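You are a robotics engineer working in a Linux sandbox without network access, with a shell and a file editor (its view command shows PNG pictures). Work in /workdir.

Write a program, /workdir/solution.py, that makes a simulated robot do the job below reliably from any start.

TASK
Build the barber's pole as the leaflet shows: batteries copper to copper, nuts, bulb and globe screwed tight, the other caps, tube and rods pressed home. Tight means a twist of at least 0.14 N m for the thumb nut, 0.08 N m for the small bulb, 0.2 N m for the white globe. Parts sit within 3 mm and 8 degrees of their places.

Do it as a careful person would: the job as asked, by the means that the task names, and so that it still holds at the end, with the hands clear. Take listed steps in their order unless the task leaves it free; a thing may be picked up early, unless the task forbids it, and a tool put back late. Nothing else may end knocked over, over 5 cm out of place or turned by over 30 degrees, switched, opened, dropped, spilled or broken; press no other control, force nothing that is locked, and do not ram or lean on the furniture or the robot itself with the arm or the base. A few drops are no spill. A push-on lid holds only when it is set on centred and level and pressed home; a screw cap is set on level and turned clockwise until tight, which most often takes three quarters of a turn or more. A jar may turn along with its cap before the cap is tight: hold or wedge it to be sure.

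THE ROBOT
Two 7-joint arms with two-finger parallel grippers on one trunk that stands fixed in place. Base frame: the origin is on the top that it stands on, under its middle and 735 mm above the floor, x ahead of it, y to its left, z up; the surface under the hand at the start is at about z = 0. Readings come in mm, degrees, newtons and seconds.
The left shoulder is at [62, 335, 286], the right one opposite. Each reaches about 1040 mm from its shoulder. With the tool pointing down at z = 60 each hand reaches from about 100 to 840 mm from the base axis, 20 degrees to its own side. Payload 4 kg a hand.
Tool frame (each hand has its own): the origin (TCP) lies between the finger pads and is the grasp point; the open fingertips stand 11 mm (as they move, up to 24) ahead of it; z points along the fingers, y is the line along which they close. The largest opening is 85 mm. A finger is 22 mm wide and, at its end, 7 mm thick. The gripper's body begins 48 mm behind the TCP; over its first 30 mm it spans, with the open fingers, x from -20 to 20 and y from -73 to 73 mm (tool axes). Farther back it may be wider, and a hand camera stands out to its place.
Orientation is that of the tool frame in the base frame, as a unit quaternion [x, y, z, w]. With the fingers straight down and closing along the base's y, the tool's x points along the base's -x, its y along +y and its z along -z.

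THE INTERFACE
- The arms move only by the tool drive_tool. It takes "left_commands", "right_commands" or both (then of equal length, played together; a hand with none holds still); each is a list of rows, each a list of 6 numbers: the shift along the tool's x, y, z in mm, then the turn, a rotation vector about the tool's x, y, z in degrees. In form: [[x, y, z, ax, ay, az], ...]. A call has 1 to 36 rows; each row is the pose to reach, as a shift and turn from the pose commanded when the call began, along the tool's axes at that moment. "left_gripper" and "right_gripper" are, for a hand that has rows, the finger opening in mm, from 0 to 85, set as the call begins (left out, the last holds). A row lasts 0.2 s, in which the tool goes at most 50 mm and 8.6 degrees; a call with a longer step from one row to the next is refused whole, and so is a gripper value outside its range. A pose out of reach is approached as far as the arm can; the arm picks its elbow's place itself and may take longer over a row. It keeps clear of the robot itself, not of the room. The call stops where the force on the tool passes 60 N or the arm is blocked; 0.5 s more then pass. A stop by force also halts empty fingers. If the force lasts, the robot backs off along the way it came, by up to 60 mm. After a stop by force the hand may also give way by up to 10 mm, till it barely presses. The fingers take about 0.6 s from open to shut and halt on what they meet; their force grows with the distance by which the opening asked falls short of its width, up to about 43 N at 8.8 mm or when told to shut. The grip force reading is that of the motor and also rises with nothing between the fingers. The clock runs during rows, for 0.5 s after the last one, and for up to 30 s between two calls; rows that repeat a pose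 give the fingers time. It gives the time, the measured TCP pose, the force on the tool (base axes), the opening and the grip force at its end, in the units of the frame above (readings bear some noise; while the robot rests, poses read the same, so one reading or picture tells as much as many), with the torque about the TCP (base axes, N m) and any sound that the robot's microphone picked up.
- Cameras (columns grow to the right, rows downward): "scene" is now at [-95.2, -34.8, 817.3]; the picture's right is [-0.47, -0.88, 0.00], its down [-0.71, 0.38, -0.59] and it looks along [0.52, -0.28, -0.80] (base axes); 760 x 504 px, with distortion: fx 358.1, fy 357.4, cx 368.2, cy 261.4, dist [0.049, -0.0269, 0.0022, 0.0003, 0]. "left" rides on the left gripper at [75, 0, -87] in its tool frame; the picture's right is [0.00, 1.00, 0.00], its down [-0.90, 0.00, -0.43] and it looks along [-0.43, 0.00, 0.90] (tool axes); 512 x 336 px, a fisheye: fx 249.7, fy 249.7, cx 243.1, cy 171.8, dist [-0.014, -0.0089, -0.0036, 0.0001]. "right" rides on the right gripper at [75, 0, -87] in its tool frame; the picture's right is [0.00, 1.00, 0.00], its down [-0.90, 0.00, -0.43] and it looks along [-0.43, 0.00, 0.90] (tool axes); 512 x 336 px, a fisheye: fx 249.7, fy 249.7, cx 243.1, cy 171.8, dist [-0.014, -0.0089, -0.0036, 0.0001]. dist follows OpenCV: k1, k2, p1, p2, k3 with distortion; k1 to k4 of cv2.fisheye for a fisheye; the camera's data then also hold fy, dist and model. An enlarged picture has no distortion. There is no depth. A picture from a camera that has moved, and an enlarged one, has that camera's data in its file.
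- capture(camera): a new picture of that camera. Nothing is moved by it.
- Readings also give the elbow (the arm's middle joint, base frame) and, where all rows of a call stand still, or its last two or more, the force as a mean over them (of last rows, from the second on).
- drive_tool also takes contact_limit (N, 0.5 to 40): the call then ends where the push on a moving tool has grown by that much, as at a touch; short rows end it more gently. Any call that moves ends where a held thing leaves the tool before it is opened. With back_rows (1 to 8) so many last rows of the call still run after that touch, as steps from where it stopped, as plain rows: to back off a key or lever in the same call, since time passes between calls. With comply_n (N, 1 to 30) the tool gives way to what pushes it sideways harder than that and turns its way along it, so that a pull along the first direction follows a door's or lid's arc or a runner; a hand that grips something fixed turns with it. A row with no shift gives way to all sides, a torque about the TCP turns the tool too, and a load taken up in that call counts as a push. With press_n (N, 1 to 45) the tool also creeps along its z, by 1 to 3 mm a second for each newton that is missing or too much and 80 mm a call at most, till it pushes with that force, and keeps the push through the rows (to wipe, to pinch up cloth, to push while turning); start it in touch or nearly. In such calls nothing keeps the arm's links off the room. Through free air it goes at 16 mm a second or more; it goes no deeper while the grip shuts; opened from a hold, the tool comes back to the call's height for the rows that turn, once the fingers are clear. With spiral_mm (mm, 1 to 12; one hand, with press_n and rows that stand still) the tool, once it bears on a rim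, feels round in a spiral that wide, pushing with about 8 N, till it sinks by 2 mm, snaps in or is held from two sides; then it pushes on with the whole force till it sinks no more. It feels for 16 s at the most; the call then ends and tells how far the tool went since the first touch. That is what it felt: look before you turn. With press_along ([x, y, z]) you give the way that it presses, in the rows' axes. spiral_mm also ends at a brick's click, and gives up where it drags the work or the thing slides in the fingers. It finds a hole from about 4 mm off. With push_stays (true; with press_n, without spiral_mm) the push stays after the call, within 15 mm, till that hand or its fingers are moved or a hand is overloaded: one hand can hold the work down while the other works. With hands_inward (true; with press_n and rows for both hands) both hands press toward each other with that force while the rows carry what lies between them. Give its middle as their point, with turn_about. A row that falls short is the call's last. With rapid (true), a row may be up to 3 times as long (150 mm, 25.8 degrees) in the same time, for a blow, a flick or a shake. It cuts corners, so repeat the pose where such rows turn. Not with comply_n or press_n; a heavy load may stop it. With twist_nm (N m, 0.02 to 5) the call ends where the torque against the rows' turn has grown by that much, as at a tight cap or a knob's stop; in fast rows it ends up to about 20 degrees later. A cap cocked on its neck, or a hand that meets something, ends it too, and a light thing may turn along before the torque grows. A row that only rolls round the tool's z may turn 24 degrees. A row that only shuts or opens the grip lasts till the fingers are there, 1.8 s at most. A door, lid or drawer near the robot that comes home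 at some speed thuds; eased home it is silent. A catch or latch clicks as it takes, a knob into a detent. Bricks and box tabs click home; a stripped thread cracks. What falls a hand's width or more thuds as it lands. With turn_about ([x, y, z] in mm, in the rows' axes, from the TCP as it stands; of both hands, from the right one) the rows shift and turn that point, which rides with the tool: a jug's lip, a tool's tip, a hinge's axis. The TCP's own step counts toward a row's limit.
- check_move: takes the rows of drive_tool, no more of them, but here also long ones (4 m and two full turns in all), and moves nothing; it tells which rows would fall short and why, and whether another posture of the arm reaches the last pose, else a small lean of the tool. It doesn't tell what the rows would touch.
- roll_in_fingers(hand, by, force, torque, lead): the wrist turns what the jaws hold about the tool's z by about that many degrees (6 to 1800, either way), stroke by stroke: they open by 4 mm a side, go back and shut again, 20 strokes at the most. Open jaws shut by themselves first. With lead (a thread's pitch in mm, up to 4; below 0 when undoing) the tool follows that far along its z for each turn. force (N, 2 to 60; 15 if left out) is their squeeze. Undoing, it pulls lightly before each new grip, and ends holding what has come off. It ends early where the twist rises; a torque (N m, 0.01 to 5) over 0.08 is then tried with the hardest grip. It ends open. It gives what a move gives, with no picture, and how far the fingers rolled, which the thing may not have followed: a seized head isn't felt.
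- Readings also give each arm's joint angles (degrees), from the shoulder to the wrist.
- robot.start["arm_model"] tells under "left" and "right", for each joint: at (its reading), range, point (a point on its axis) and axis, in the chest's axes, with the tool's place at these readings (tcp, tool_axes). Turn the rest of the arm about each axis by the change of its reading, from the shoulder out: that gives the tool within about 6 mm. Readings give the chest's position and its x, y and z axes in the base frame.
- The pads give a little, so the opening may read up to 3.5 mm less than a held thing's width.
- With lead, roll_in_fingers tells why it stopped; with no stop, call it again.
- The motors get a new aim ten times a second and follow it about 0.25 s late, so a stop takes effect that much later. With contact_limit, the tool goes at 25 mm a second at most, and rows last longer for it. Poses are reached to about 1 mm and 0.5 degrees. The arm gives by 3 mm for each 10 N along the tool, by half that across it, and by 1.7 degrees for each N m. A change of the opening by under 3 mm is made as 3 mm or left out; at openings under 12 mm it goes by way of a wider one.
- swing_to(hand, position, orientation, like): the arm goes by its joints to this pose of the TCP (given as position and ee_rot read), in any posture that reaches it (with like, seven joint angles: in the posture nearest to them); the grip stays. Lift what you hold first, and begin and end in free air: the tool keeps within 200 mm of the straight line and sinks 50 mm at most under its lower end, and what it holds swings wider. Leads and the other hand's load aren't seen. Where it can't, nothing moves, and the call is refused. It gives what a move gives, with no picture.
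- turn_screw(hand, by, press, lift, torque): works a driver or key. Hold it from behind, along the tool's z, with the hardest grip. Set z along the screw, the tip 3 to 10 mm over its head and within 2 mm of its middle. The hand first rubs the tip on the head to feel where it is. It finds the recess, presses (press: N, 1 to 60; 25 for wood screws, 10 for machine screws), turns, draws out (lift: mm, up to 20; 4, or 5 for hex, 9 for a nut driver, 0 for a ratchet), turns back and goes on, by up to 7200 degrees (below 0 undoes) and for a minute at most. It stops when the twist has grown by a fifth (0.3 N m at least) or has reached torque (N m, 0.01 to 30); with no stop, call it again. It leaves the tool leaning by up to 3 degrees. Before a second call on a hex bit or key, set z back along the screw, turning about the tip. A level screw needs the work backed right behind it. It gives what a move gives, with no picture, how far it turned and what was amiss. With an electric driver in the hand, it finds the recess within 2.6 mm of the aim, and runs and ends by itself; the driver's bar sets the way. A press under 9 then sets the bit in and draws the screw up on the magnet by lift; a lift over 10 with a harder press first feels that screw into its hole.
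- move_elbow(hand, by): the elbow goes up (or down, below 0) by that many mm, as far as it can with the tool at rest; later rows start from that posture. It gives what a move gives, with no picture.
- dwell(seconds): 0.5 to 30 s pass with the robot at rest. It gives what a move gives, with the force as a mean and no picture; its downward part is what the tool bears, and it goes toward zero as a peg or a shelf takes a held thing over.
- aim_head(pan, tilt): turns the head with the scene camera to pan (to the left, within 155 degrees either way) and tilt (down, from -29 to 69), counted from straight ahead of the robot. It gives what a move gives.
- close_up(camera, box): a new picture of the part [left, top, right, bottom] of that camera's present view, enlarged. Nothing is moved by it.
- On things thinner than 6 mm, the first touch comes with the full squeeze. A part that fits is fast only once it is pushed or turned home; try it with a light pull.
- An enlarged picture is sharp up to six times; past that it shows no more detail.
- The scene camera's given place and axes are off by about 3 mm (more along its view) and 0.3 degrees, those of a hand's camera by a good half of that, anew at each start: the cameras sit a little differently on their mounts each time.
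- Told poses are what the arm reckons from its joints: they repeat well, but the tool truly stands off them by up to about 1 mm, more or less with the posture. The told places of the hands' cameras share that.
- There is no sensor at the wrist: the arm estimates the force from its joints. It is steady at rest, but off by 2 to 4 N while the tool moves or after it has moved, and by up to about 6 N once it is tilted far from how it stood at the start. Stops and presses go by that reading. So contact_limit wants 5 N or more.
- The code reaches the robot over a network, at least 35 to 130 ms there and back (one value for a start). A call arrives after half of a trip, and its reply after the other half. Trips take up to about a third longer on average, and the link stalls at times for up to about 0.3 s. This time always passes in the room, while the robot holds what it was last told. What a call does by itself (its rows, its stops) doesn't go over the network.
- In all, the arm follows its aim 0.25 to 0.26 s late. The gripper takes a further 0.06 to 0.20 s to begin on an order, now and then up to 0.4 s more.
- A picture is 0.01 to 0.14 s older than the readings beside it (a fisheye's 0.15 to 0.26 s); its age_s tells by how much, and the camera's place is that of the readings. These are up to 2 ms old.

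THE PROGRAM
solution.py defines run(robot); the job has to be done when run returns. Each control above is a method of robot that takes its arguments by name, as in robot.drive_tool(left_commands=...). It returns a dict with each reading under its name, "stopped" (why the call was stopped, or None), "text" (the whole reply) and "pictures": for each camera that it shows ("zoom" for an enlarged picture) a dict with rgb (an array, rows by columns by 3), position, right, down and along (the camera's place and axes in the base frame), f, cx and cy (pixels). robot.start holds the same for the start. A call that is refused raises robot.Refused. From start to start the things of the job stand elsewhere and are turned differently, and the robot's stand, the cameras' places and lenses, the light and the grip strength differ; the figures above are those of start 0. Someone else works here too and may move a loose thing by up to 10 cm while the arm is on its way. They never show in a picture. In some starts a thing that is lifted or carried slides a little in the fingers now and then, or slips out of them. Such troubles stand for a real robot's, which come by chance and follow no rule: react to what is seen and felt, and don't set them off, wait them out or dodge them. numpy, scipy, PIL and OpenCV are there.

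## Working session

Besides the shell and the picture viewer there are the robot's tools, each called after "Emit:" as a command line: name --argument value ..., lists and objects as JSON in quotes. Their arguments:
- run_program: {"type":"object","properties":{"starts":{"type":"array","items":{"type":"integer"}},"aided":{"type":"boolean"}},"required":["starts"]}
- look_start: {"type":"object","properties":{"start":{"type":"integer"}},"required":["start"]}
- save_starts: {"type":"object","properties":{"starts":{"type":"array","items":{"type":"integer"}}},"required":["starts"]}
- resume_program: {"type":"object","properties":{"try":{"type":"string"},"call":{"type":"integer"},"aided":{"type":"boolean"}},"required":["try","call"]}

Start 0 reads:
clock: 0.0
left_position: [459.5, -14.2, 359.2]
left_ee_rot: [0.0, 1.0, 0.001, 0.0]
left_contact_force: [0.0, 0.0, 0.0]
left_ft_torque: [0.0, 0.0, 0.0]
left_grip_width: 85.0
left_gripper_force: 0.0
left_joint angles: [23.8, 34.8, -37.5, 54.6, 20.5, 96.1, 126.3]
left_elbow: [280.2, 240.8, 633.0]
right_position: [387.5, -441.5, 320.8]
right_ee_rot: [0.001, 1.0, -0.001, 0.001]
right_contact_force: [0.0, 0.0, 0.0]
right_ft_torque: [0.0, 0.0, 0.0]
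right_grip_width: 85.0
right_gripper_force: 0.1
right_joint angles: [35.7, 7.5, 62.7, 99.7, -6.9, 76.8, -151.7]
right_elbow: [115.1, -301.9, 702.0]
chest position: [0.2, -0.1, 285.8]
chest axes: [[1.0, 0.0002, 0.0], [-0.0002, 1.0, 0.0], [0.0, 0.0, 1.0]]
head pan, tilt: [-28.2, 53.6]
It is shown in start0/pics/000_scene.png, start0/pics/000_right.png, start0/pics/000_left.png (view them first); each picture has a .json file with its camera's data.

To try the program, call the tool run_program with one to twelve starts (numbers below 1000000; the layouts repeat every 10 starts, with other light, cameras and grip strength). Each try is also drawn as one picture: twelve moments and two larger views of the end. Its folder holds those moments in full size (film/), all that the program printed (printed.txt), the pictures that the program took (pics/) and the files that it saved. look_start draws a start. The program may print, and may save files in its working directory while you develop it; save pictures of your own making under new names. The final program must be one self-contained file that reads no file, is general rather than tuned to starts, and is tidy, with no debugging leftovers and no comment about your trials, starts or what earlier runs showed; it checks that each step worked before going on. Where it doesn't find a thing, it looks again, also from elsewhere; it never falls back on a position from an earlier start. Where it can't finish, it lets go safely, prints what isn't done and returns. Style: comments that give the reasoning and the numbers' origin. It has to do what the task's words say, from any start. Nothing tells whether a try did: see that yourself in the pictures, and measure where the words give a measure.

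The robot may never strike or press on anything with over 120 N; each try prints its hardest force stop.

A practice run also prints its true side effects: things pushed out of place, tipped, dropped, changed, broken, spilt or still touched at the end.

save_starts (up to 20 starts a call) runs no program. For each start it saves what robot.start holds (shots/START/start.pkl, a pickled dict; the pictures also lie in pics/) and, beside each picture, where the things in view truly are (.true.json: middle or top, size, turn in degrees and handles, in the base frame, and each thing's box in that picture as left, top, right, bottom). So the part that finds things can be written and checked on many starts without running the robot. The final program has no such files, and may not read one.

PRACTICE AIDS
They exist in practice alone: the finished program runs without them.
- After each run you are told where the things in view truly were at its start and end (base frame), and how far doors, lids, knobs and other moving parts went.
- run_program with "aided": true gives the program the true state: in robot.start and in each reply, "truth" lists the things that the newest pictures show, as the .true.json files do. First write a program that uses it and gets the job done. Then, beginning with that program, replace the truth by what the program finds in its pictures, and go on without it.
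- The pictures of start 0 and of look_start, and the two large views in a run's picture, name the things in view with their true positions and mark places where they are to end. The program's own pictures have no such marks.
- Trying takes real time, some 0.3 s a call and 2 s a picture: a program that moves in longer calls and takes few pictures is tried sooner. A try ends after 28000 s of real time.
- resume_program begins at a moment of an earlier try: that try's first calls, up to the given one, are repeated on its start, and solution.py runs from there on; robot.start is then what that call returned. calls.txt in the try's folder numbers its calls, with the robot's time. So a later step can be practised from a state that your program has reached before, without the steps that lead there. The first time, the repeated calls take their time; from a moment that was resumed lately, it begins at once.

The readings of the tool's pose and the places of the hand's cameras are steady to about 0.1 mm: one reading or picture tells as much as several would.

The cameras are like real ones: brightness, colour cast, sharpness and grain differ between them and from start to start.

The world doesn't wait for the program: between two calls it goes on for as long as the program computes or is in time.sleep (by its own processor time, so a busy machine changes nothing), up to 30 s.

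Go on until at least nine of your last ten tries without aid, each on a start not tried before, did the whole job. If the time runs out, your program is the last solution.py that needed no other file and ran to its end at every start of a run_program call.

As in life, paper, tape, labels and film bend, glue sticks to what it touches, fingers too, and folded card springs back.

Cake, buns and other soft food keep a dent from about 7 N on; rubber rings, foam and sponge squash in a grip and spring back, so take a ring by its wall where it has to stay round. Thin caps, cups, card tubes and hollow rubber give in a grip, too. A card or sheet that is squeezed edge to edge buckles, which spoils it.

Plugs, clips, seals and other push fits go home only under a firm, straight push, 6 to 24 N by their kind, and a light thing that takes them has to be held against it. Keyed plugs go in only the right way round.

```bash
cd /workdir; ls -laR . | head -50; cat start0/pics/*.json; nproc; free -g; python3 -V; pip list 2>/dev/null | head -60
```

```text
.:
total 16
drwxr-xr-x  4 agent agent 4096 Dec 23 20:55 .
drwxr-xr-x 22 root  root  4096 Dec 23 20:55 ..
drwxr-xr-x  2 agent agent 4096 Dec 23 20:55 pics
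drwxr-xr-x  3 agent agent 4096 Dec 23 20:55 start0

./pics:
total 8
drwxr-xr-x 2 agent agent 4096 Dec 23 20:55 .
drwxr-xr-x 4 agent agent 4096 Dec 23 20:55 ..

./start0:
total 12
drwxr-xr-x 3 agent agent 4096 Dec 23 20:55 .
drwxr-xr-x 4 agent agent 4096 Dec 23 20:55 ..
drwxr-xr-x 2 agent agent 4096 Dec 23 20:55 pics

./start0/pics:
total 1112
drwxr-xr-x 2 agent agent   4096 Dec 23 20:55 .
drwxr-xr-x 3 agent agent   4096 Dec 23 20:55 ..
-rw-r--r-- 1 agent agent    269 Jan  1  1970 000_left.json
-rw-r--r-- 1 agent agent 255056 Jan  1  1970 000_left.png
-rw-r--r-- 1 agent agent    270 Jan  1  1970 000_right.json
-rw-r--r-- 1 agent agent 277067 Jan  1  1970 000_right.png
-rw-r--r-- 1 agent agent    273 Jan  1  1970 000_scene.json
-rw-r--r-- 1 agent agent 578984 Jan  1  1970 000_scene.png
{"position": [384.5, -14.2, 445.7], "right": [-0.0008, 1.0, 0.0008], "down": [0.9031, 0.0005, 0.4294], "along": [0.4294, 0.0012, -0.9031], "f": 249.7, "cx": 243.1, "cy": 171.8, "fy": 249.7, "dist": [-0.014, -0.0089, -0.0036, 0.0001], "model": "fisheye", "age_s": 0.192}{"position": [313.3, -441.0, 407.2], "right": [0.0006, 1.0, -0.0018], "down": [0.9023, 0.0003, 0.4312], "along": [0.4312, -0.002, -0.9023], "f": 249.7, "cx": 243.1, "cy": 171.8, "fy": 249.7, "dist": [-0.014, -0.0089, -0.0036, 0.0001], "model": "fisheye", "age_s": 0.221}{"position": [-95.2, -34.8, 817.3], "right": [-0.4719, -0.8817, 0.0], "down": [-0.7094, 0.3797, -0.5938], "along": [0.5236, -0.2802, -0.8046], "f": 358.1, "cx": 368.2, "cy": 261.4, "fy": 357.4, "dist": [0.049, -0.0269, 0.0022, 0.0003, 0], "model": "radial", "age_s": 0.035}2
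               total        used        free      shared  buff/cache   available
Mem:               3           0           3           0           0           3
Swap:              0           0           0
Python 3.13.15
```

View /workdir/start0/pics/000_scene.png

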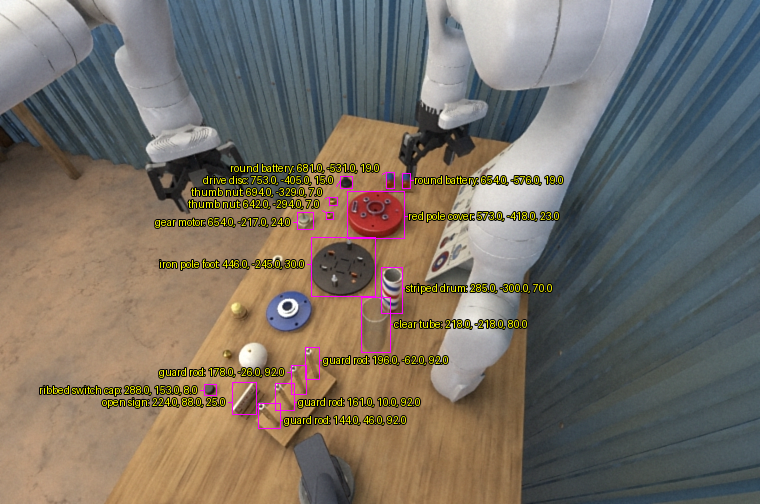

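View /workdir/start0/pics/000_right.png

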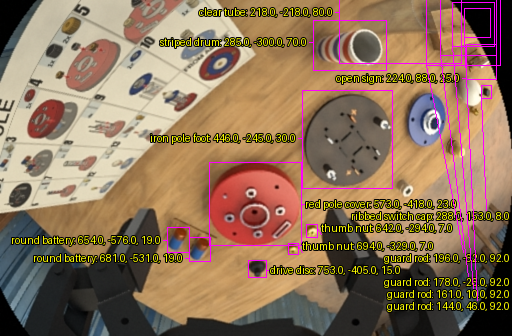

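View /workdir/start0/pics/000_left.png

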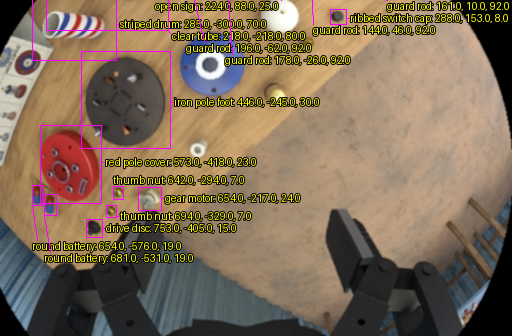

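Emit:
save_starts --starts '[0,1,2,3,4,5,6,7,8,9]'

```text
shots/0: start.pkl, pics/000_scene.true.json, pics/000_right.true.json, pics/000_left.true.json
shots/1: start.pkl, pics/000_scene.true.json, pics/000_right.true.json, pics/000_left.true.json
shots/2: start.pkl, pics/000_scene.true.json, pics/000_right.true.json, pics/000_left.true.json
shots/3: start.pkl, pics/000_scene.true.json, pics/000_right.true.json, pics/000_left.true.json
shots/4: start.pkl, pics/000_scene.true.json, pics/000_right.true.json, pics/000_left.true.json
shots/5: start.pkl, pics/000_scene.true.json, pics/000_right.true.json, pics/000_left.true.json
shots/6: start.pkl, pics/000_scene.true.json, pics/000_right.true.json, pics/000_left.true.json
shots/7: start.pkl, pics/000_scene.true.json, pics/000_right.true.json, pics/000_left.true.json
shots/8: start.pkl, pics/000_scene.true.json, pics/000_right.true.json, pics/000_left.true.json
shots/9: start.pkl, pics/000_scene.true.json, pics/000_right.true.json, pics/000_left.true.json
```

```bash
cd /workdir; ls -R shots | head -40; cat shots/0/pics/*scene*.true.json; python3 -c "
import numpy, scipy, cv2, PIL; print(numpy.__version__, scipy.__version__, cv2.__version__, PIL.__version__)"; python3 -c "import torch" ; python3 -c "import sklearn"; python3 -c "import matplotlib"; which gcc g++ cc
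```

```text
shots:
0
1
2
3
4
5
6
7
8
9

shots/0:
pics
start.pkl

shots/0/pics:
000_left.json
000_left.png
000_left.true.json
000_right.json
000_right.png
000_right.true.json
000_scene.json
000_scene.png
000_scene.true.json

shots/1:
pics
start.pkl

shots/1/pics:
000_left.json
000_left.png
000_left.true.json
000_right.json
000_right.png
000_right.true.json
000_scene.json
000_scene.png
{"time_s": 0.0, "things": [{"name": "iron pole foot", "centre": [446.0, -245.0, 30.0], "size": [176.0, 176.0, 59.0], "yaw": 137.0, "tilt": 0, "foot_top_z": [0.0, 59.0], "box": [311, 237, 375, 296]}, {"name": "gear motor", "centre": [654.0, -217.0, 24.0], "size": [40.0, 34.0, 48.0], "yaw": 118.0, "tilt": 0, "foot_top_z": [0.0, 48.0], "box": [297, 212, 313, 229]}, {"name": "round battery", "centre": [654.0, -576.0, 19.0], "size": [50.0, 26.0, 26.0], "yaw": 149.0, "tilt": 4, "foot_top_z": [5.0, 33.0], "box": [402, 173, 410, 188]}, {"name": "round battery", "centre": [681.0, -531.0, 19.0], "size": [50.0, 26.0, 26.0], "yaw": 149.0, "tilt": 4, "foot_top_z": [5.0, 33.0], "box": [386, 172, 394, 188]}, {"name": "red pole cover", "centre": [573.0, -418.0, 23.0], "size": [170.0, 170.0, 46.0], "yaw": 144.0, "tilt": 0, "foot_top_z": [0.0, 47.0], "box": [347, 191, 404, 238]}, {"name": "striped drum", "centre": [285.0, -300.0, 70.0], "size": [43.0, 41.0, 140.0], "yaw": 158.0, "tilt": 0, "foot_top_z": [0.0, 140.0], "box": [381, 267, 402, 313]}, {"name": "open sign", "centre": [224.0, 88.0, 25.0], "size": [60.0, 5.0, 40.0], "yaw": 123.0, "tilt": 0, "foot_top_z": [5.0, 46.0], "box": [232, 382, 256, 414]}, {"name": "thumb nut", "centre": [642.0, -294.0, 7.0], "size": [22.0, 22.0, 14.0], "yaw": 116.0, "tilt": 0, "foot_top_z": [0.0, 14.0], "box": [326, 212, 333, 219]}, {"name": "thumb nut", "centre": [694.0, -329.0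, 7.0], "size": [22.0, 22.0, 14.0], "yaw": 99.0, "tilt": 0, "foot_top_z": [0.0, 14.0], "box": [329, 197, 337, 205]}, {"name": "ribbed switch cap", "centre": [288.0, 153.0, 8.0], "size": [20.0, 20.0, 16.0], "yaw": 136.0, "tilt": 0, "foot_top_z": [0.0, 16.0], "box": [204, 384, 216, 395]}, {"name": "drive disc", "centre": [753.0, -405.0, 15.0], "size": [43.0, 41.0, 30.0], "yaw": 135.0, "tilt": 0, "foot_top_z": [0.0, 30.0], "box": [340, 176, 352, 188]}, {"name": "clear tube", "centre": [218.0, -218.0, 80.0], "size": [59.0, 59.0, 160.0], "yaw": 130.0, "tilt": 0, "foot_top_z": [0.0, 160.0], "box": [361, 297, 390, 352]}, {"name": "guard rod", "centre": [196.0, -62.0, 92.0], "size": [10.0, 10.0, 172.0], "yaw": 116.0, "tilt": 0, "foot_top_z": [6.0, 178.0], "box": [305, 347, 319, 379]}, {"name": "guard rod", "centre": [178.0, -26.0, 92.0], "size": [10.0, 10.0, 172.0], "yaw": 116.0, "tilt": 0, "foot_top_z": [6.0, 178.0], "box": [291, 365, 306, 394]}, {"name": "guard rod", "centre": [161.0, 10.0, 92.0], "size": [10.0, 10.0, 172.0], "yaw": 116.0, "tilt": 0, "foot_top_z": [6.0, 178.0], "box": [275, 383, 294, 410]}, {"name": "guard rod", "centre": [144.0, 46.0, 92.0], "size": [10.0, 10.0, 172.0], "yaw": 116.0, "tilt": 0, "foot_top_z": [6.0, 178.0], "box": [258, 403, 280, 428]}]}2.3.5 1.16.1 4.12.0 12.3.0Traceback (most recent call last):
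  File "<string>", line 1, in <module>
    import torch
ModuleNotFoundError: No module named 'torch'
Traceback (most recent call last):
  File "<string>", line 1, in <module>
    import sklearn
ModuleNotFoundError: No module named 'sklearn'
Traceback (most recent call last):
  File "<string>", line 1, in <module>
    import matplotlib
ModuleNotFoundError: No module named 'matplotlib'
which: no gcc in (/usr/local/sbin:/usr/local/bin:/usr/sbin:/usr/bin:/sbin:/bin)
which: no g++ in (/usr/local/sbin:/usr/local/bin:/usr/sbin:/usr/bin:/sbin:/bin)
which: no cc in (/usr/local/sbin:/usr/local/bin:/usr/sbin:/usr/bin:/sbin:/bin)
```

```bash
cd /workdir; python3 - <<'E'
import json,pickle,glob
from PIL import Image
for s in range(10):
    d=pickle.load(open(f'shots/{s}/start.pkl','rb'))
    print('---',s,{k:v for k,v in d.items() if k in('left_position','right_position','head pan, tilt','chest position','left_ee_rot','right_ee_rot')})
    seen={}
    for c in ['scene','left','right']:
        for t in json.load(open(f'shots/{s}/pics/000_{c}.true.json'))['things']:
            seen[(t['name'],tuple(t['centre']))]=t
    for k,t in seen.items(): print('  ',t['name'],t['centre'],t['size'],t['yaw'],t['tilt'],{k:v for k,v in t.items() if k not in ('name','centre','size','yaw','tilt','box','foot_top_z')})
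print(d.keys()); print(d['text']); print(d['arm_model']); print({k:(v if k!='rgb' else v.shape) for k,v in d['pictures']['left'].items()})
ims=[Image.open(f'shots/{s}/pics/000_scene.png') for s in range(10)]
for n,g in enumerate([ims[:4],ims[4:8],ims[8:]]):
    W=Image.new('RGB',(1520,1008))
    for i,im in enumerate(g): W.paste(im,((i%2)*760,(i//2)*504))
    W.save(f'pics/m{n}.png')
print([im.size for im in ims])
E
```

```text
--- 0 {'left_position': [459.5, -14.2, 359.2], 'left_ee_rot': [0.0, 1.0, 0.001, 0.0], 'right_position': [387.5, -441.5, 320.8], 'right_ee_rot': [0.001, 1.0, -0.001, 0.001], 'chest position': [0.2, -0.1, 285.8], 'head pan, tilt': [-28.2, 53.6]}
   iron pole foot [446.0, -245.0, 30.0] [176.0, 176.0, 59.0] 137.0 0 {}
   gear motor [654.0, -217.0, 24.0] [40.0, 34.0, 48.0] 118.0 0 {}
   round battery [654.0, -576.0, 19.0] [50.0, 26.0, 26.0] 149.0 4 {}
   round battery [681.0, -531.0, 19.0] [50.0, 26.0, 26.0] 149.0 4 {}
   red pole cover [573.0, -418.0, 23.0] [170.0, 170.0, 46.0] 144.0 0 {}
   striped drum [285.0, -300.0, 70.0] [43.0, 41.0, 140.0] 158.0 0 {}
   open sign [224.0, 88.0, 25.0] [60.0, 5.0, 40.0] 123.0 0 {}
   thumb nut [642.0, -294.0, 7.0] [22.0, 22.0, 14.0] 116.0 0 {}
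   thumb nut [694.0, -329.0, 7.0] [22.0, 22.0, 14.0] 99.0 0 {}
   ribbed switch cap [288.0, 153.0, 8.0] [20.0, 20.0, 16.0] 136.0 0 {}
   drive disc [753.0, -405.0, 15.0] [43.0, 41.0, 30.0] 135.0 0 {}
   clear tube [218.0, -218.0, 80.0] [59.0, 59.0, 160.0] 130.0 0 {}
   guard rod [196.0, -62.0, 92.0] [10.0, 10.0, 172.0] 116.0 0 {}
   guard rod [178.0, -26.0, 92.0] [10.0, 10.0, 172.0] 116.0 0 {}
   guard rod [161.0, 10.0, 92.0] [10.0, 10.0, 172.0] 116.0 0 {}
   guard rod [144.0, 46.0, 92.0] [10.0, 10.0, 172.0] 116.0 0 {}
--- 1 {'left_position': [543.4, -17.6, 332.7], 'left_ee_rot': [0.0, 1.0, 0.0, 0.001], 'right_position': [429.1, -528.5, 337.0], 'right_ee_rot': [-0.001, 1.0, 0.0, 0.0], 'chest position': [0.0, -0.1, 285.7], 'head pan, tilt': [-15.5, 58.6]}
   iron pole foot [436.0, -248.0, 30.0] [176.0, 176.0, 59.0] 140.0 0 {}
   gear motor [606.0, -224.0, 24.0] [40.0, 34.0, 48.0] 136.0 0 {}
   round battery [649.0, -601.0, 19.0] [50.0, 26.0, 26.0] 132.0 4 {}
   round battery [688.0, -566.0, 19.0] [50.0, 26.0, 26.0] 132.0 4 {}
   red pole cover [571.0, -430.0, 23.0] [170.0, 170.0, 46.0] 119.0 0 {}
   striped drum [293.0, -307.0, 70.0] [43.0, 41.0, 140.0] 120.0 0 {}
   open sign [217.0, 137.0, 25.0] [60.0, 5.0, 40.0] 126.0 0 {}
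   thumb nut [677.0, -270.0, 7.0] [22.0, 22.0, 14.0] 168.0 0 {}
   thumb nut [693.0, -326.0, 7.0] [22.0, 22.0, 14.0] 125.0 0 {}
   ribbed switch cap [324.0, 94.0, 8.0] [20.0, 20.0, 16.0] 123.0 0 {}
   drive disc [763.0, -457.0, 15.0] [43.0, 41.0, 30.0] 157.0 0 {}
   clear tube [156.0, -254.0, 80.0] [59.0, 59.0, 160.0] 162.0 0 {}
   guard rod [202.0, -74.0, 92.0] [10.0, 10.0, 172.0] 134.0 0 {}
   guard rod [174.0, -45.0, 92.0] [10.0, 10.0, 172.0] 134.0 0 {}
   guard rod [146.0, -16.0, 92.0] [10.0, 10.0, 172.0] 134.0 0 {}
   guard rod [118.0, 12.0, 92.0] [10.0, 10.0, 172.0] 134.0 0 {}
--- 2 {'left_position': [454.1, 66.7, 264.3], 'left_ee_rot': [0.0, 1.0, 0.0, -0.001], 'right_position': [451.1, -401.1, 262.9], 'right_ee_rot': [0.0, 1.0, 0.0, 0.0], 'chest position': [-0.1, -0.1, 285.9], 'head pan, tilt': [-17.0, 58.9]}
   iron pole foot [416.0, -204.0, 30.0] [176.0, 176.0, 59.0] 128.0 0 {}
   gear motor [612.0, -236.0, 24.0] [40.0, 34.0, 48.0] 131.0 0 {}
   round battery [635.0, -534.0, 19.0] [50.0, 26.0, 26.0] 132.0 4 {}
   round battery [674.0, -499.0, 19.0] [50.0, 26.0, 26.0] 132.0 4 {}
   red pole cover [556.0, -360.0, 23.0] [170.0, 170.0, 46.0] 129.0 0 {}
   striped drum [263.0, -141.0, 70.0] [43.0, 41.0, 140.0] 141.0 0 {}
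   open sign [145.0, 96.0, 25.0] [60.0, 5.0, 40.0] 127.0 0 {}
   thumb nut [600.0, -135.0, 7.0] [22.0, 22.0, 14.0] 118.0 0 {}
   thumb nut [674.0, -192.0, 7.0] [22.0, 22.0, 14.0] 142.0 0 {}
   ribbed switch cap [312.0, 192.0, 8.0] [20.0, 20.0, 16.0] 158.0 0 {}
   drive disc [816.0, -346.0, 15.0] [43.0, 41.0, 30.0] 152.0 0 {}
   clear tube [190.0, -42.0, 80.0] [59.0, 59.0, 160.0] 138.0 0 {}
   guard rod [154.0, -156.0, 92.0] [10.0, 10.0, 172.0] 131.0 0 {}
   guard rod [127.0, -125.0, 92.0] [10.0, 10.0, 172.0] 131.0 0 {}
   guard rod [101.0, -95.0, 92.0] [10.0, 10.0, 172.0] 131.0 0 {}
   guard rod [75.0, -65.0, 92.0] [10.0, 10.0, 172.0] 131.0 0 {}
--- 3 {'left_position': [453.6, 74.7, 354.8], 'left_ee_rot': [0.0, 1.0, 0.0, 0.0], 'right_position': [508.3, -454.6, 267.2], 'right_ee_rot': [0.001, 1.0, 0.0, 0.0], 'chest position': [0.1, -0.1, 285.9], 'head pan, tilt': [-11.3, 60.2]}
   iron pole foot [406.0, -203.0, 30.0] [176.0, 176.0, 59.0] 133.0 0 {}
   gear motor [640.0, -184.0, 24.0] [40.0, 34.0, 48.0] 158.0 0 {}
   round battery [720.0, -504.0, 19.0] [50.0, 26.0, 26.0] 153.0 4 {}
   round battery [743.0, -458.0, 19.0] [50.0, 26.0, 26.0] 153.0 4 {}
   red pole cover [536.0, -370.0, 23.0] [170.0, 170.0, 46.0] 136.0 0 {}
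   striped drum [287.0, -300.0, 70.0] [43.0, 41.0, 140.0] 159.0 0 {}
   open sign [206.0, 148.0, 25.0] [60.0, 5.0, 40.0] 152.0 0 {}
   thumb nut [588.0, -220.0, 7.0] [22.0, 22.0, 14.0] 102.0 0 {}
   thumb nut [623.0, -256.0, 7.0] [22.0, 22.0, 14.0] 148.0 0 {}
   ribbed switch cap [271.0, 187.0, 8.0] [20.0, 20.0, 16.0] 146.0 0 {}
   drive disc [723.0, -252.0, 15.0] [43.0, 41.0, 30.0] 142.0 0 {}
   clear tube [171.0, -157.0, 80.0] [59.0, 59.0, 160.0] 169.0 0 {}
   guard rod [148.0, 25.0, 92.0] [10.0, 10.0, 172.0] 132.0 0 {}
   guard rod [121.0, 55.0, 92.0] [10.0, 10.0, 172.0] 132.0 0 {}
   guard rod [94.0, 84.0, 92.0] [10.0, 10.0, 172.0] 132.0 0 {}
   guard rod [67.0, 114.0, 92.0] [10.0, 10.0, 172.0] 132.0 0 {}
--- 4 {'left_position': [460.0, -1.6, 359.2], 'left_ee_rot': [0.0, 1.0, 0.001, 0.0], 'right_position': [491.2, -413.6, 354.1], 'right_ee_rot': [0.001, 1.0, 0.0, 0.001], 'chest position': [0.1, -0.0, 285.8], 'head pan, tilt': [-16.4, 59.2]}
   iron pole foot [412.0, -197.0, 30.0] [176.0, 176.0, 59.0] 141.0 0 {}
   gear motor [552.0, -117.0, 24.0] [40.0, 34.0, 48.0] 124.0 0 {}
   round battery [656.0, -542.0, 19.0] [50.0, 26.0, 26.0] 130.0 4 {}
   round battery [696.0, -509.0, 19.0] [50.0, 26.0, 26.0] 130.0 4 {}
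   red pole cover [543.0, -394.0, 23.0] [170.0, 170.0, 46.0] 126.0 0 {}
   striped drum [258.0, -115.0, 70.0] [43.0, 41.0, 140.0] 129.0 0 {}
   open sign [216.0, 158.0, 25.0] [60.0, 5.0, 40.0] 135.0 0 {}
   thumb nut [678.0, -180.0, 7.0] [22.0, 22.0, 14.0] 127.0 0 {}
   thumb nut [714.0, -379.0, 7.0] [22.0, 22.0, 14.0] 112.0 0 {}
   ribbed switch cap [279.0, 202.0, 8.0] [20.0, 20.0, 16.0] 139.0 0 {}
   drive disc [752.0, -327.0, 15.0] [43.0, 41.0, 30.0] 170.0 0 {}
   clear tube [171.0, -139.0, 80.0] [59.0, 59.0, 160.0] 123.0 0 {}
   guard rod [180.0, -17.0, 92.0] [10.0, 10.0, 172.0] 129.0 0 {}
   guard rod [155.0, 14.0, 92.0] [10.0, 10.0, 172.0] 129.0 0 {}
   guard rod [130.0, 46.0, 92.0] [10.0, 10.0, 172.0] 129.0 0 {}
   guard rod [105.0, 77.0, 92.0] [10.0, 10.0, 172.0] 129.0 0 {}
--- 5 {'left_position': [539.0, 70.3, 286.8], 'left_ee_rot': [0.0, 1.0, 0.0, 0.0], 'right_position': [497.1, -541.0, 279.9], 'right_ee_rot': [0.0, 1.0, 0.0, 0.0], 'chest position': [0.0, 0.1, 285.8], 'head pan, tilt': [-18.0, 61.0]}
   iron pole foot [480.0, -216.0, 30.0] [176.0, 176.0, 59.0] 134.0 0 {}
   gear motor [644.0, -173.0, 24.0] [40.0, 34.0, 48.0] 170.0 0 {}
   round battery [759.0, -495.0, 19.0] [50.0, 26.0, 26.0] 131.0 4 {}
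   round battery [798.0, -461.0, 19.0] [50.0, 26.0, 26.0] 131.0 4 {}
   red pole cover [607.0, -406.0, 23.0] [170.0, 170.0, 46.0] 126.0 0 {}
   striped drum [305.0, -331.0, 70.0] [43.0, 41.0, 140.0] 125.0 0 {}
   open sign [104.0, 40.0, 25.0] [60.0, 5.0, 40.0] 158.0 0 {}
   thumb nut [681.0, -255.0, 7.0] [22.0, 22.0, 14.0] 144.0 0 {}
   thumb nut [722.0, -214.0, 7.0] [22.0, 22.0, 14.0] 123.0 0 {}
   ribbed switch cap [270.0, 125.0, 8.0] [20.0, 20.0, 16.0] 160.0 0 {}
   drive disc [729.0, -326.0, 15.0] [43.0, 41.0, 30.0] 174.0 0 {}
   clear tube [265.0, -243.0, 80.0] [59.0, 59.0, 160.0] 149.0 0 {}
   guard rod [164.0, -161.0, 92.0] [10.0, 10.0, 172.0] 131.0 0 {}
   guard rod [138.0, -131.0, 92.0] [10.0, 10.0, 172.0] 131.0 0 {}
   guard rod [112.0, -101.0, 92.0] [10.0, 10.0, 172.0] 131.0 0 {}
   guard rod [86.0, -70.0, 92.0] [10.0, 10.0, 172.0] 131.0 0 {}
--- 6 {'left_position': [452.4, 79.1, 347.8], 'left_ee_rot': [0.0, 1.0, 0.0, 0.0], 'right_position': [454.8, -407.5, 309.7], 'right_ee_rot': [0.0, 1.0, 0.0, 0.0], 'chest position': [-0.1, 0.1, 285.8], 'head pan, tilt': [-15.9, 55.6]}
   iron pole foot [412.0, -183.0, 30.0] [176.0, 176.0, 59.0] 135.0 0 {}
   gear motor [588.0, -125.0, 24.0] [40.0, 34.0, 48.0] 131.0 0 {}
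   round battery [622.0, -556.0, 19.0] [50.0, 26.0, 26.0] 120.0 4 {}
   round battery [667.0, -530.0, 19.0] [50.0, 26.0, 26.0] 120.0 4 {}
   red pole cover [563.0, -352.0, 23.0] [170.0, 170.0, 46.0] 132.0 0 {}
   striped drum [285.0, -260.0, 70.0] [43.0, 41.0, 140.0] 124.0 0 {}
   open sign [190.0, 149.0, 25.0] [60.0, 5.0, 40.0] 139.0 0 {}
   thumb nut [677.0, -290.0, 7.0] [22.0, 22.0, 14.0] 162.0 0 {}
   thumb nut [711.0, -244.0, 7.0] [22.0, 22.0, 14.0] 157.0 0 {}
   ribbed switch cap [240.0, 176.0, 8.0] [20.0, 20.0, 16.0] 145.0 0 {}
   drive disc [747.0, -436.0, 15.0] [43.0, 41.0, 30.0] 151.0 0 {}
   clear tube [229.0, -80.0, 80.0] [59.0, 59.0, 160.0] 136.0 0 {}
   guard rod [183.0, -28.0, 92.0] [10.0, 10.0, 172.0] 133.0 0 {}
   guard rod [156.0, 2.0, 92.0] [10.0, 10.0, 172.0] 133.0 0 {}
   guard rod [129.0, 31.0, 92.0] [10.0, 10.0, 172.0] 133.0 0 {}
   guard rod [102.0, 60.0, 92.0] [10.0, 10.0, 172.0] 133.0 0 {}
--- 7 {'left_position': [374.3, 34.0, 274.3], 'left_ee_rot': [0.0, 1.0, 0.0, -0.001], 'right_position': [498.2, -423.8, 319.1], 'right_ee_rot': [0.0, 1.0, 0.0, 0.0], 'chest position': [-0.0, 0.1, 285.7], 'head pan, tilt': [-3.1, 61.7]}
   iron pole foot [371.0, -171.0, 30.0] [176.0, 176.0, 59.0] 126.0 0 {}
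   gear motor [587.0, -114.0, 24.0] [40.0, 34.0, 48.0] 130.0 0 {}
   round battery [695.0, -444.0, 19.0] [50.0, 26.0, 26.0] 162.0 4 {}
   round battery [711.0, -395.0, 19.0] [50.0, 26.0, 26.0] 162.0 4 {}
   red pole cover [519.0, -351.0, 23.0] [170.0, 170.0, 46.0] 135.0 0 {}
   striped drum [205.0, -73.0, 70.0] [43.0, 41.0, 140.0] 164.0 0 {}
   open sign [187.0, 251.0, 25.0] [60.0, 5.0, 40.0] 109.0 0 {}
   thumb nut [631.0, -265.0, 7.0] [22.0, 22.0, 14.0] 157.0 0 {}
   thumb nut [643.0, -161.0, 7.0] [22.0, 22.0, 14.0] 112.0 0 {}
   ribbed switch cap [328.0, 181.0, 8.0] [20.0, 20.0, 16.0] 141.0 0 {}
   drive disc [675.0, -226.0, 15.0] [43.0, 41.0, 30.0] 153.0 0 {}
   clear tube [202.0, -219.0, 80.0] [59.0, 59.0, 160.0] 147.0 0 {}
   guard rod [138.0, 14.0, 92.0] [10.0, 10.0, 172.0] 136.0 0 {}
   guard rod [109.0, 42.0, 92.0] [10.0, 10.0, 172.0] 136.0 0 {}
   guard rod [81.0, 70.0, 92.0] [10.0, 10.0, 172.0] 136.0 0 {}
   guard rod [52.0, 98.0, 92.0] [10.0, 10.0, 172.0] 136.0 0 {}
--- 8 {'left_position': [536.7, 84.3, 317.1], 'left_ee_rot': [0.0, 1.0, 0.0, 0.0], 'right_position': [469.3, -444.1, 269.6], 'right_ee_rot': [0.0, 1.0, 0.0, 0.0], 'chest position': [0.1, 0.1, 285.8], 'head pan, tilt': [-12.6, 59.2]}
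   iron pole foot [448.0, -192.0, 30.0] [176.0, 176.0, 59.0] 135.0 0 {}
   gear motor [582.0, -150.0, 24.0] [40.0, 34.0, 48.0] 146.0 0 {}
   round battery [663.0, -476.0, 19.0] [50.0, 26.0, 26.0] 113.0 4 {}
   round battery [711.0, -456.0, 19.0] [50.0, 26.0, 26.0] 113.0 4 {}
   red pole cover [546.0, -364.0, 23.0] [170.0, 170.0, 46.0] 135.0 0 {}
   striped drum [275.0, -230.0, 70.0] [43.0, 41.0, 140.0] 115.0 0 {}
   open sign [157.0, 104.0, 25.0] [60.0, 5.0, 40.0] 136.0 0 {}
   thumb nut [630.0, -250.0, 7.0] [22.0, 22.0, 14.0] 108.0 0 {}
   thumb nut [712.0, -222.0, 7.0] [22.0, 22.0, 14.0] 162.0 0 {}
   ribbed switch cap [379.0, 108.0, 8.0] [20.0, 20.0, 16.0] 107.0 0 {}
   drive disc [724.0, -357.0, 15.0] [43.0, 41.0, 30.0] 155.0 0 {}
   clear tube [210.0, -69.0, 80.0] [59.0, 59.0, 160.0] 135.0 0 {}
   guard rod [182.0, -165.0, 92.0] [10.0, 10.0, 172.0] 142.0 0 {}
   guard rod [150.0, -140.0, 92.0] [10.0, 10.0, 172.0] 142.0 0 {}
   guard rod [119.0, -116.0, 92.0] [10.0, 10.0, 172.0] 142.0 0 {}
   guard rod [87.0, -91.0, 92.0] [10.0, 10.0, 172.0] 142.0 0 {}
--- 9 {'left_position': [459.2, -24.8, 359.1], 'left_ee_rot': [0.0, 1.0, -0.001, 0.0], 'right_position': [487.2, -482.8, 323.5], 'right_ee_rot': [0.0, 1.0, -0.002, 0.001], 'chest position': [0.2, 0.1, 285.7], 'head pan, tilt': [-13.8, 58.9]}
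   iron pole foot [432.0, -245.0, 30.0] [176.0, 176.0, 59.0] 131.0 0 {}
   gear motor [659.0, -182.0, 24.0] [40.0, 34.0, 48.0] 162.0 0 {}
   round battery [698.0, -581.0, 19.0] [50.0, 26.0, 26.0] 142.0 4 {}
   round battery [730.0, -540.0, 19.0] [50.0, 26.0, 26.0] 142.0 4 {}
   red pole cover [578.0, -376.0, 23.0] [170.0, 170.0, 46.0] 136.0 0 {}
   striped drum [292.0, -188.0, 70.0] [43.0, 41.0, 140.0] 111.0 0 {}
   open sign [220.0, 100.0, 25.0] [60.0, 5.0, 40.0] 102.0 0 {}
   thumb nut [696.0, -257.0, 7.0] [22.0, 22.0, 14.0] 116.0 0 {}
   thumb nut [751.0, -404.0, 7.0] [22.0, 22.0, 14.0] 130.0 0 {}
   ribbed switch cap [395.0, 107.0, 8.0] [20.0, 20.0, 16.0] 132.0 0 {}
   drive disc [781.0, -482.0, 15.0] [43.0, 41.0, 30.0] 151.0 0 {}
   clear tube [248.0, -110.0, 80.0] [59.0, 59.0, 160.0] 125.0 0 {}
   guard rod [169.0, -160.0, 92.0] [10.0, 10.0, 172.0] 139.0 0 {}
   guard rod [139.0, -134.0, 92.0] [10.0, 10.0, 172.0] 139.0 0 {}
   guard rod [108.0, -108.0, 92.0] [10.0, 10.0, 172.0] 139.0 0 {}
   guard rod [78.0, -82.0, 92.0] [10.0, 10.0, 172.0] 139.0 0 {}
dict_keys(['stopped', 'text', 'clock', 'left_position', 'left_ee_rot', 'left_contact_force', 'left_ft_torque', 'left_grip_width', 'left_gripper_force', 'left_joint angles', 'left_elbow', 'right_position', 'right_ee_rot', 'right_contact_force', 'right_ft_torque', 'right_grip_width', 'right_gripper_force', 'right_joint angles', 'right_elbow', 'chest position', 'chest axes', 'head pan, tilt', 'pictures', 'arm_model'])
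clock: 0.0
left_position: [459.2, -24.8, 359.1]
left_ee_rot: [0.0, 1.0, -0.001, 0.0]
left_contact_force: [0.0, 0.0, 0.0]
left_ft_torque: [0.0, 0.0, 0.0]
left_grip_width: 85.1
left_gripper_force: 0.1
left_joint angles: [22.6, 37.3, -44.6, 52.9, 25.4, 97.7, 123.0]
left_elbow: [294.9, 240.0, 623.0]
right_position: [487.2, -482.8, 323.5]
right_ee_rot: [0.0, 1.0, -0.002, 0.001]
right_contact_force: [0.0, 0.0, 0.0]
right_ft_torque: [0.0, 0.0, 0.0]
right_grip_width: 85.1
right_gripper_force: 0.1
right_joint angles: [11.5, 23.5, 48.1, 80.4, -17.3, 83.5, -143.8]
right_elbow: [229.9, -303.0, 670.0]
chest position: [0.2, 0.1, 285.7]
chest axes: [[1.0, 0.0, 0.0], [0.0, 1.0, 0.0], [0.0, 0.0, 1.0]]
head pan, tilt: [-13.8, 58.9]
{'left': {'at': [22.62, 37.3, -44.55, 52.88, 25.42, 97.72, 122.95], 'range': [[-175.0, 175.0], [-126.0, 126.0], [-175.0, 175.0], [2.0, 145.0], [-175.0, 175.0], [-117.0, 117.0], [-175.0, 175.0]], 'point': [[60.0, 330.0, -128.3], [62.1, 335.0, 0.0], [182.2, 291.8, 167.4], [294.8, 240.0, 337.5], [402.3, 63.9, 368.4], [459.3, -24.2, 382.8], [459.3, -24.5, 215.4]], 'axis': [[0.0, 0.0, -1.0], [0.3846, 0.9231, 0.0], [0.5594, -0.2331, 0.7955], [0.7892, 0.4431, -0.4251], [0.5396, -0.8309, 0.1357], [0.8387, 0.5446, 0.0001], [0.0008, -0.0011, -1.0]], 'slides': [False, False, False, False, False, False, False], 'tcp': [459.4, -24.6, 73.3], 'tool_axes': [[-1.0, -0.0008, -0.0008], [-0.0008, 1.0, -0.0011], [0.0008, -0.0011, -1.0]]}, 'right': {'at': [11.48, 23.54, 48.1, 80.42, -17.33, 83.46, -143.84], 'range': [[-175.0, 175.0], [-126.0, 126.0], [-175.0, 175.0], [2.0, 145.0], [-175.0, 175.0], [-117.0, 117.0], [-175.0, 175.0]], 'point': [[60.0, -330.0, -128.3], [61.1, -335.3, 0.0], [144.7, -324.8, 192.9], [230.4, -303.0, 383.9], [401.2, -420.1, 359.0], [486.3, -482.0, 347.3], [486.8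, -482.4, 179.8]], 'axis': [[0.0, 0.0, 1.0], [-0.1991, 0.98, 0.0], [-0.3914, -0.0795, -0.9168], [0.5358, 0.7903, -0.2973], [-0.8028, 0.5859, 0.1104], [0.5894, 0.8079, -0.0012], [-0.0021, 0.0031, 1.0]], 'slides': [False, False, False, False, False, False, False], 'tcp': [487.1, -482.8, 37.8], 'tool_axes': [[-1.0, -0.0008, -0.0021], [-0.0008, 1.0, -0.0031], [0.0021, -0.0031, -1.0]]}}
{'position': array([384.3, -24.9, 445.6]), 'right': array([ 1.e-04,  1.e+00, -1.e-03]), 'down': array([9.021e-01, 3.000e-04, 4.316e-01]), 'along': array([ 4.316e-01, -9.000e-04, -9.021e-01]), 'f': 249.7, 'cx': 243.1, 'cy': 171.8, 'fy': 249.7, 'dist': array([-0.014 , -0.0089, -0.0036,  0.0001]), 'model': 'fisheye', 'age_s': 0.194, 'rgb': (336, 512, 3)}
[(760, 504), (760, 504), (760, 504), (760, 504), (760, 504), (760, 504), (760, 504), (760, 504), (760, 504), (760, 504)]
```

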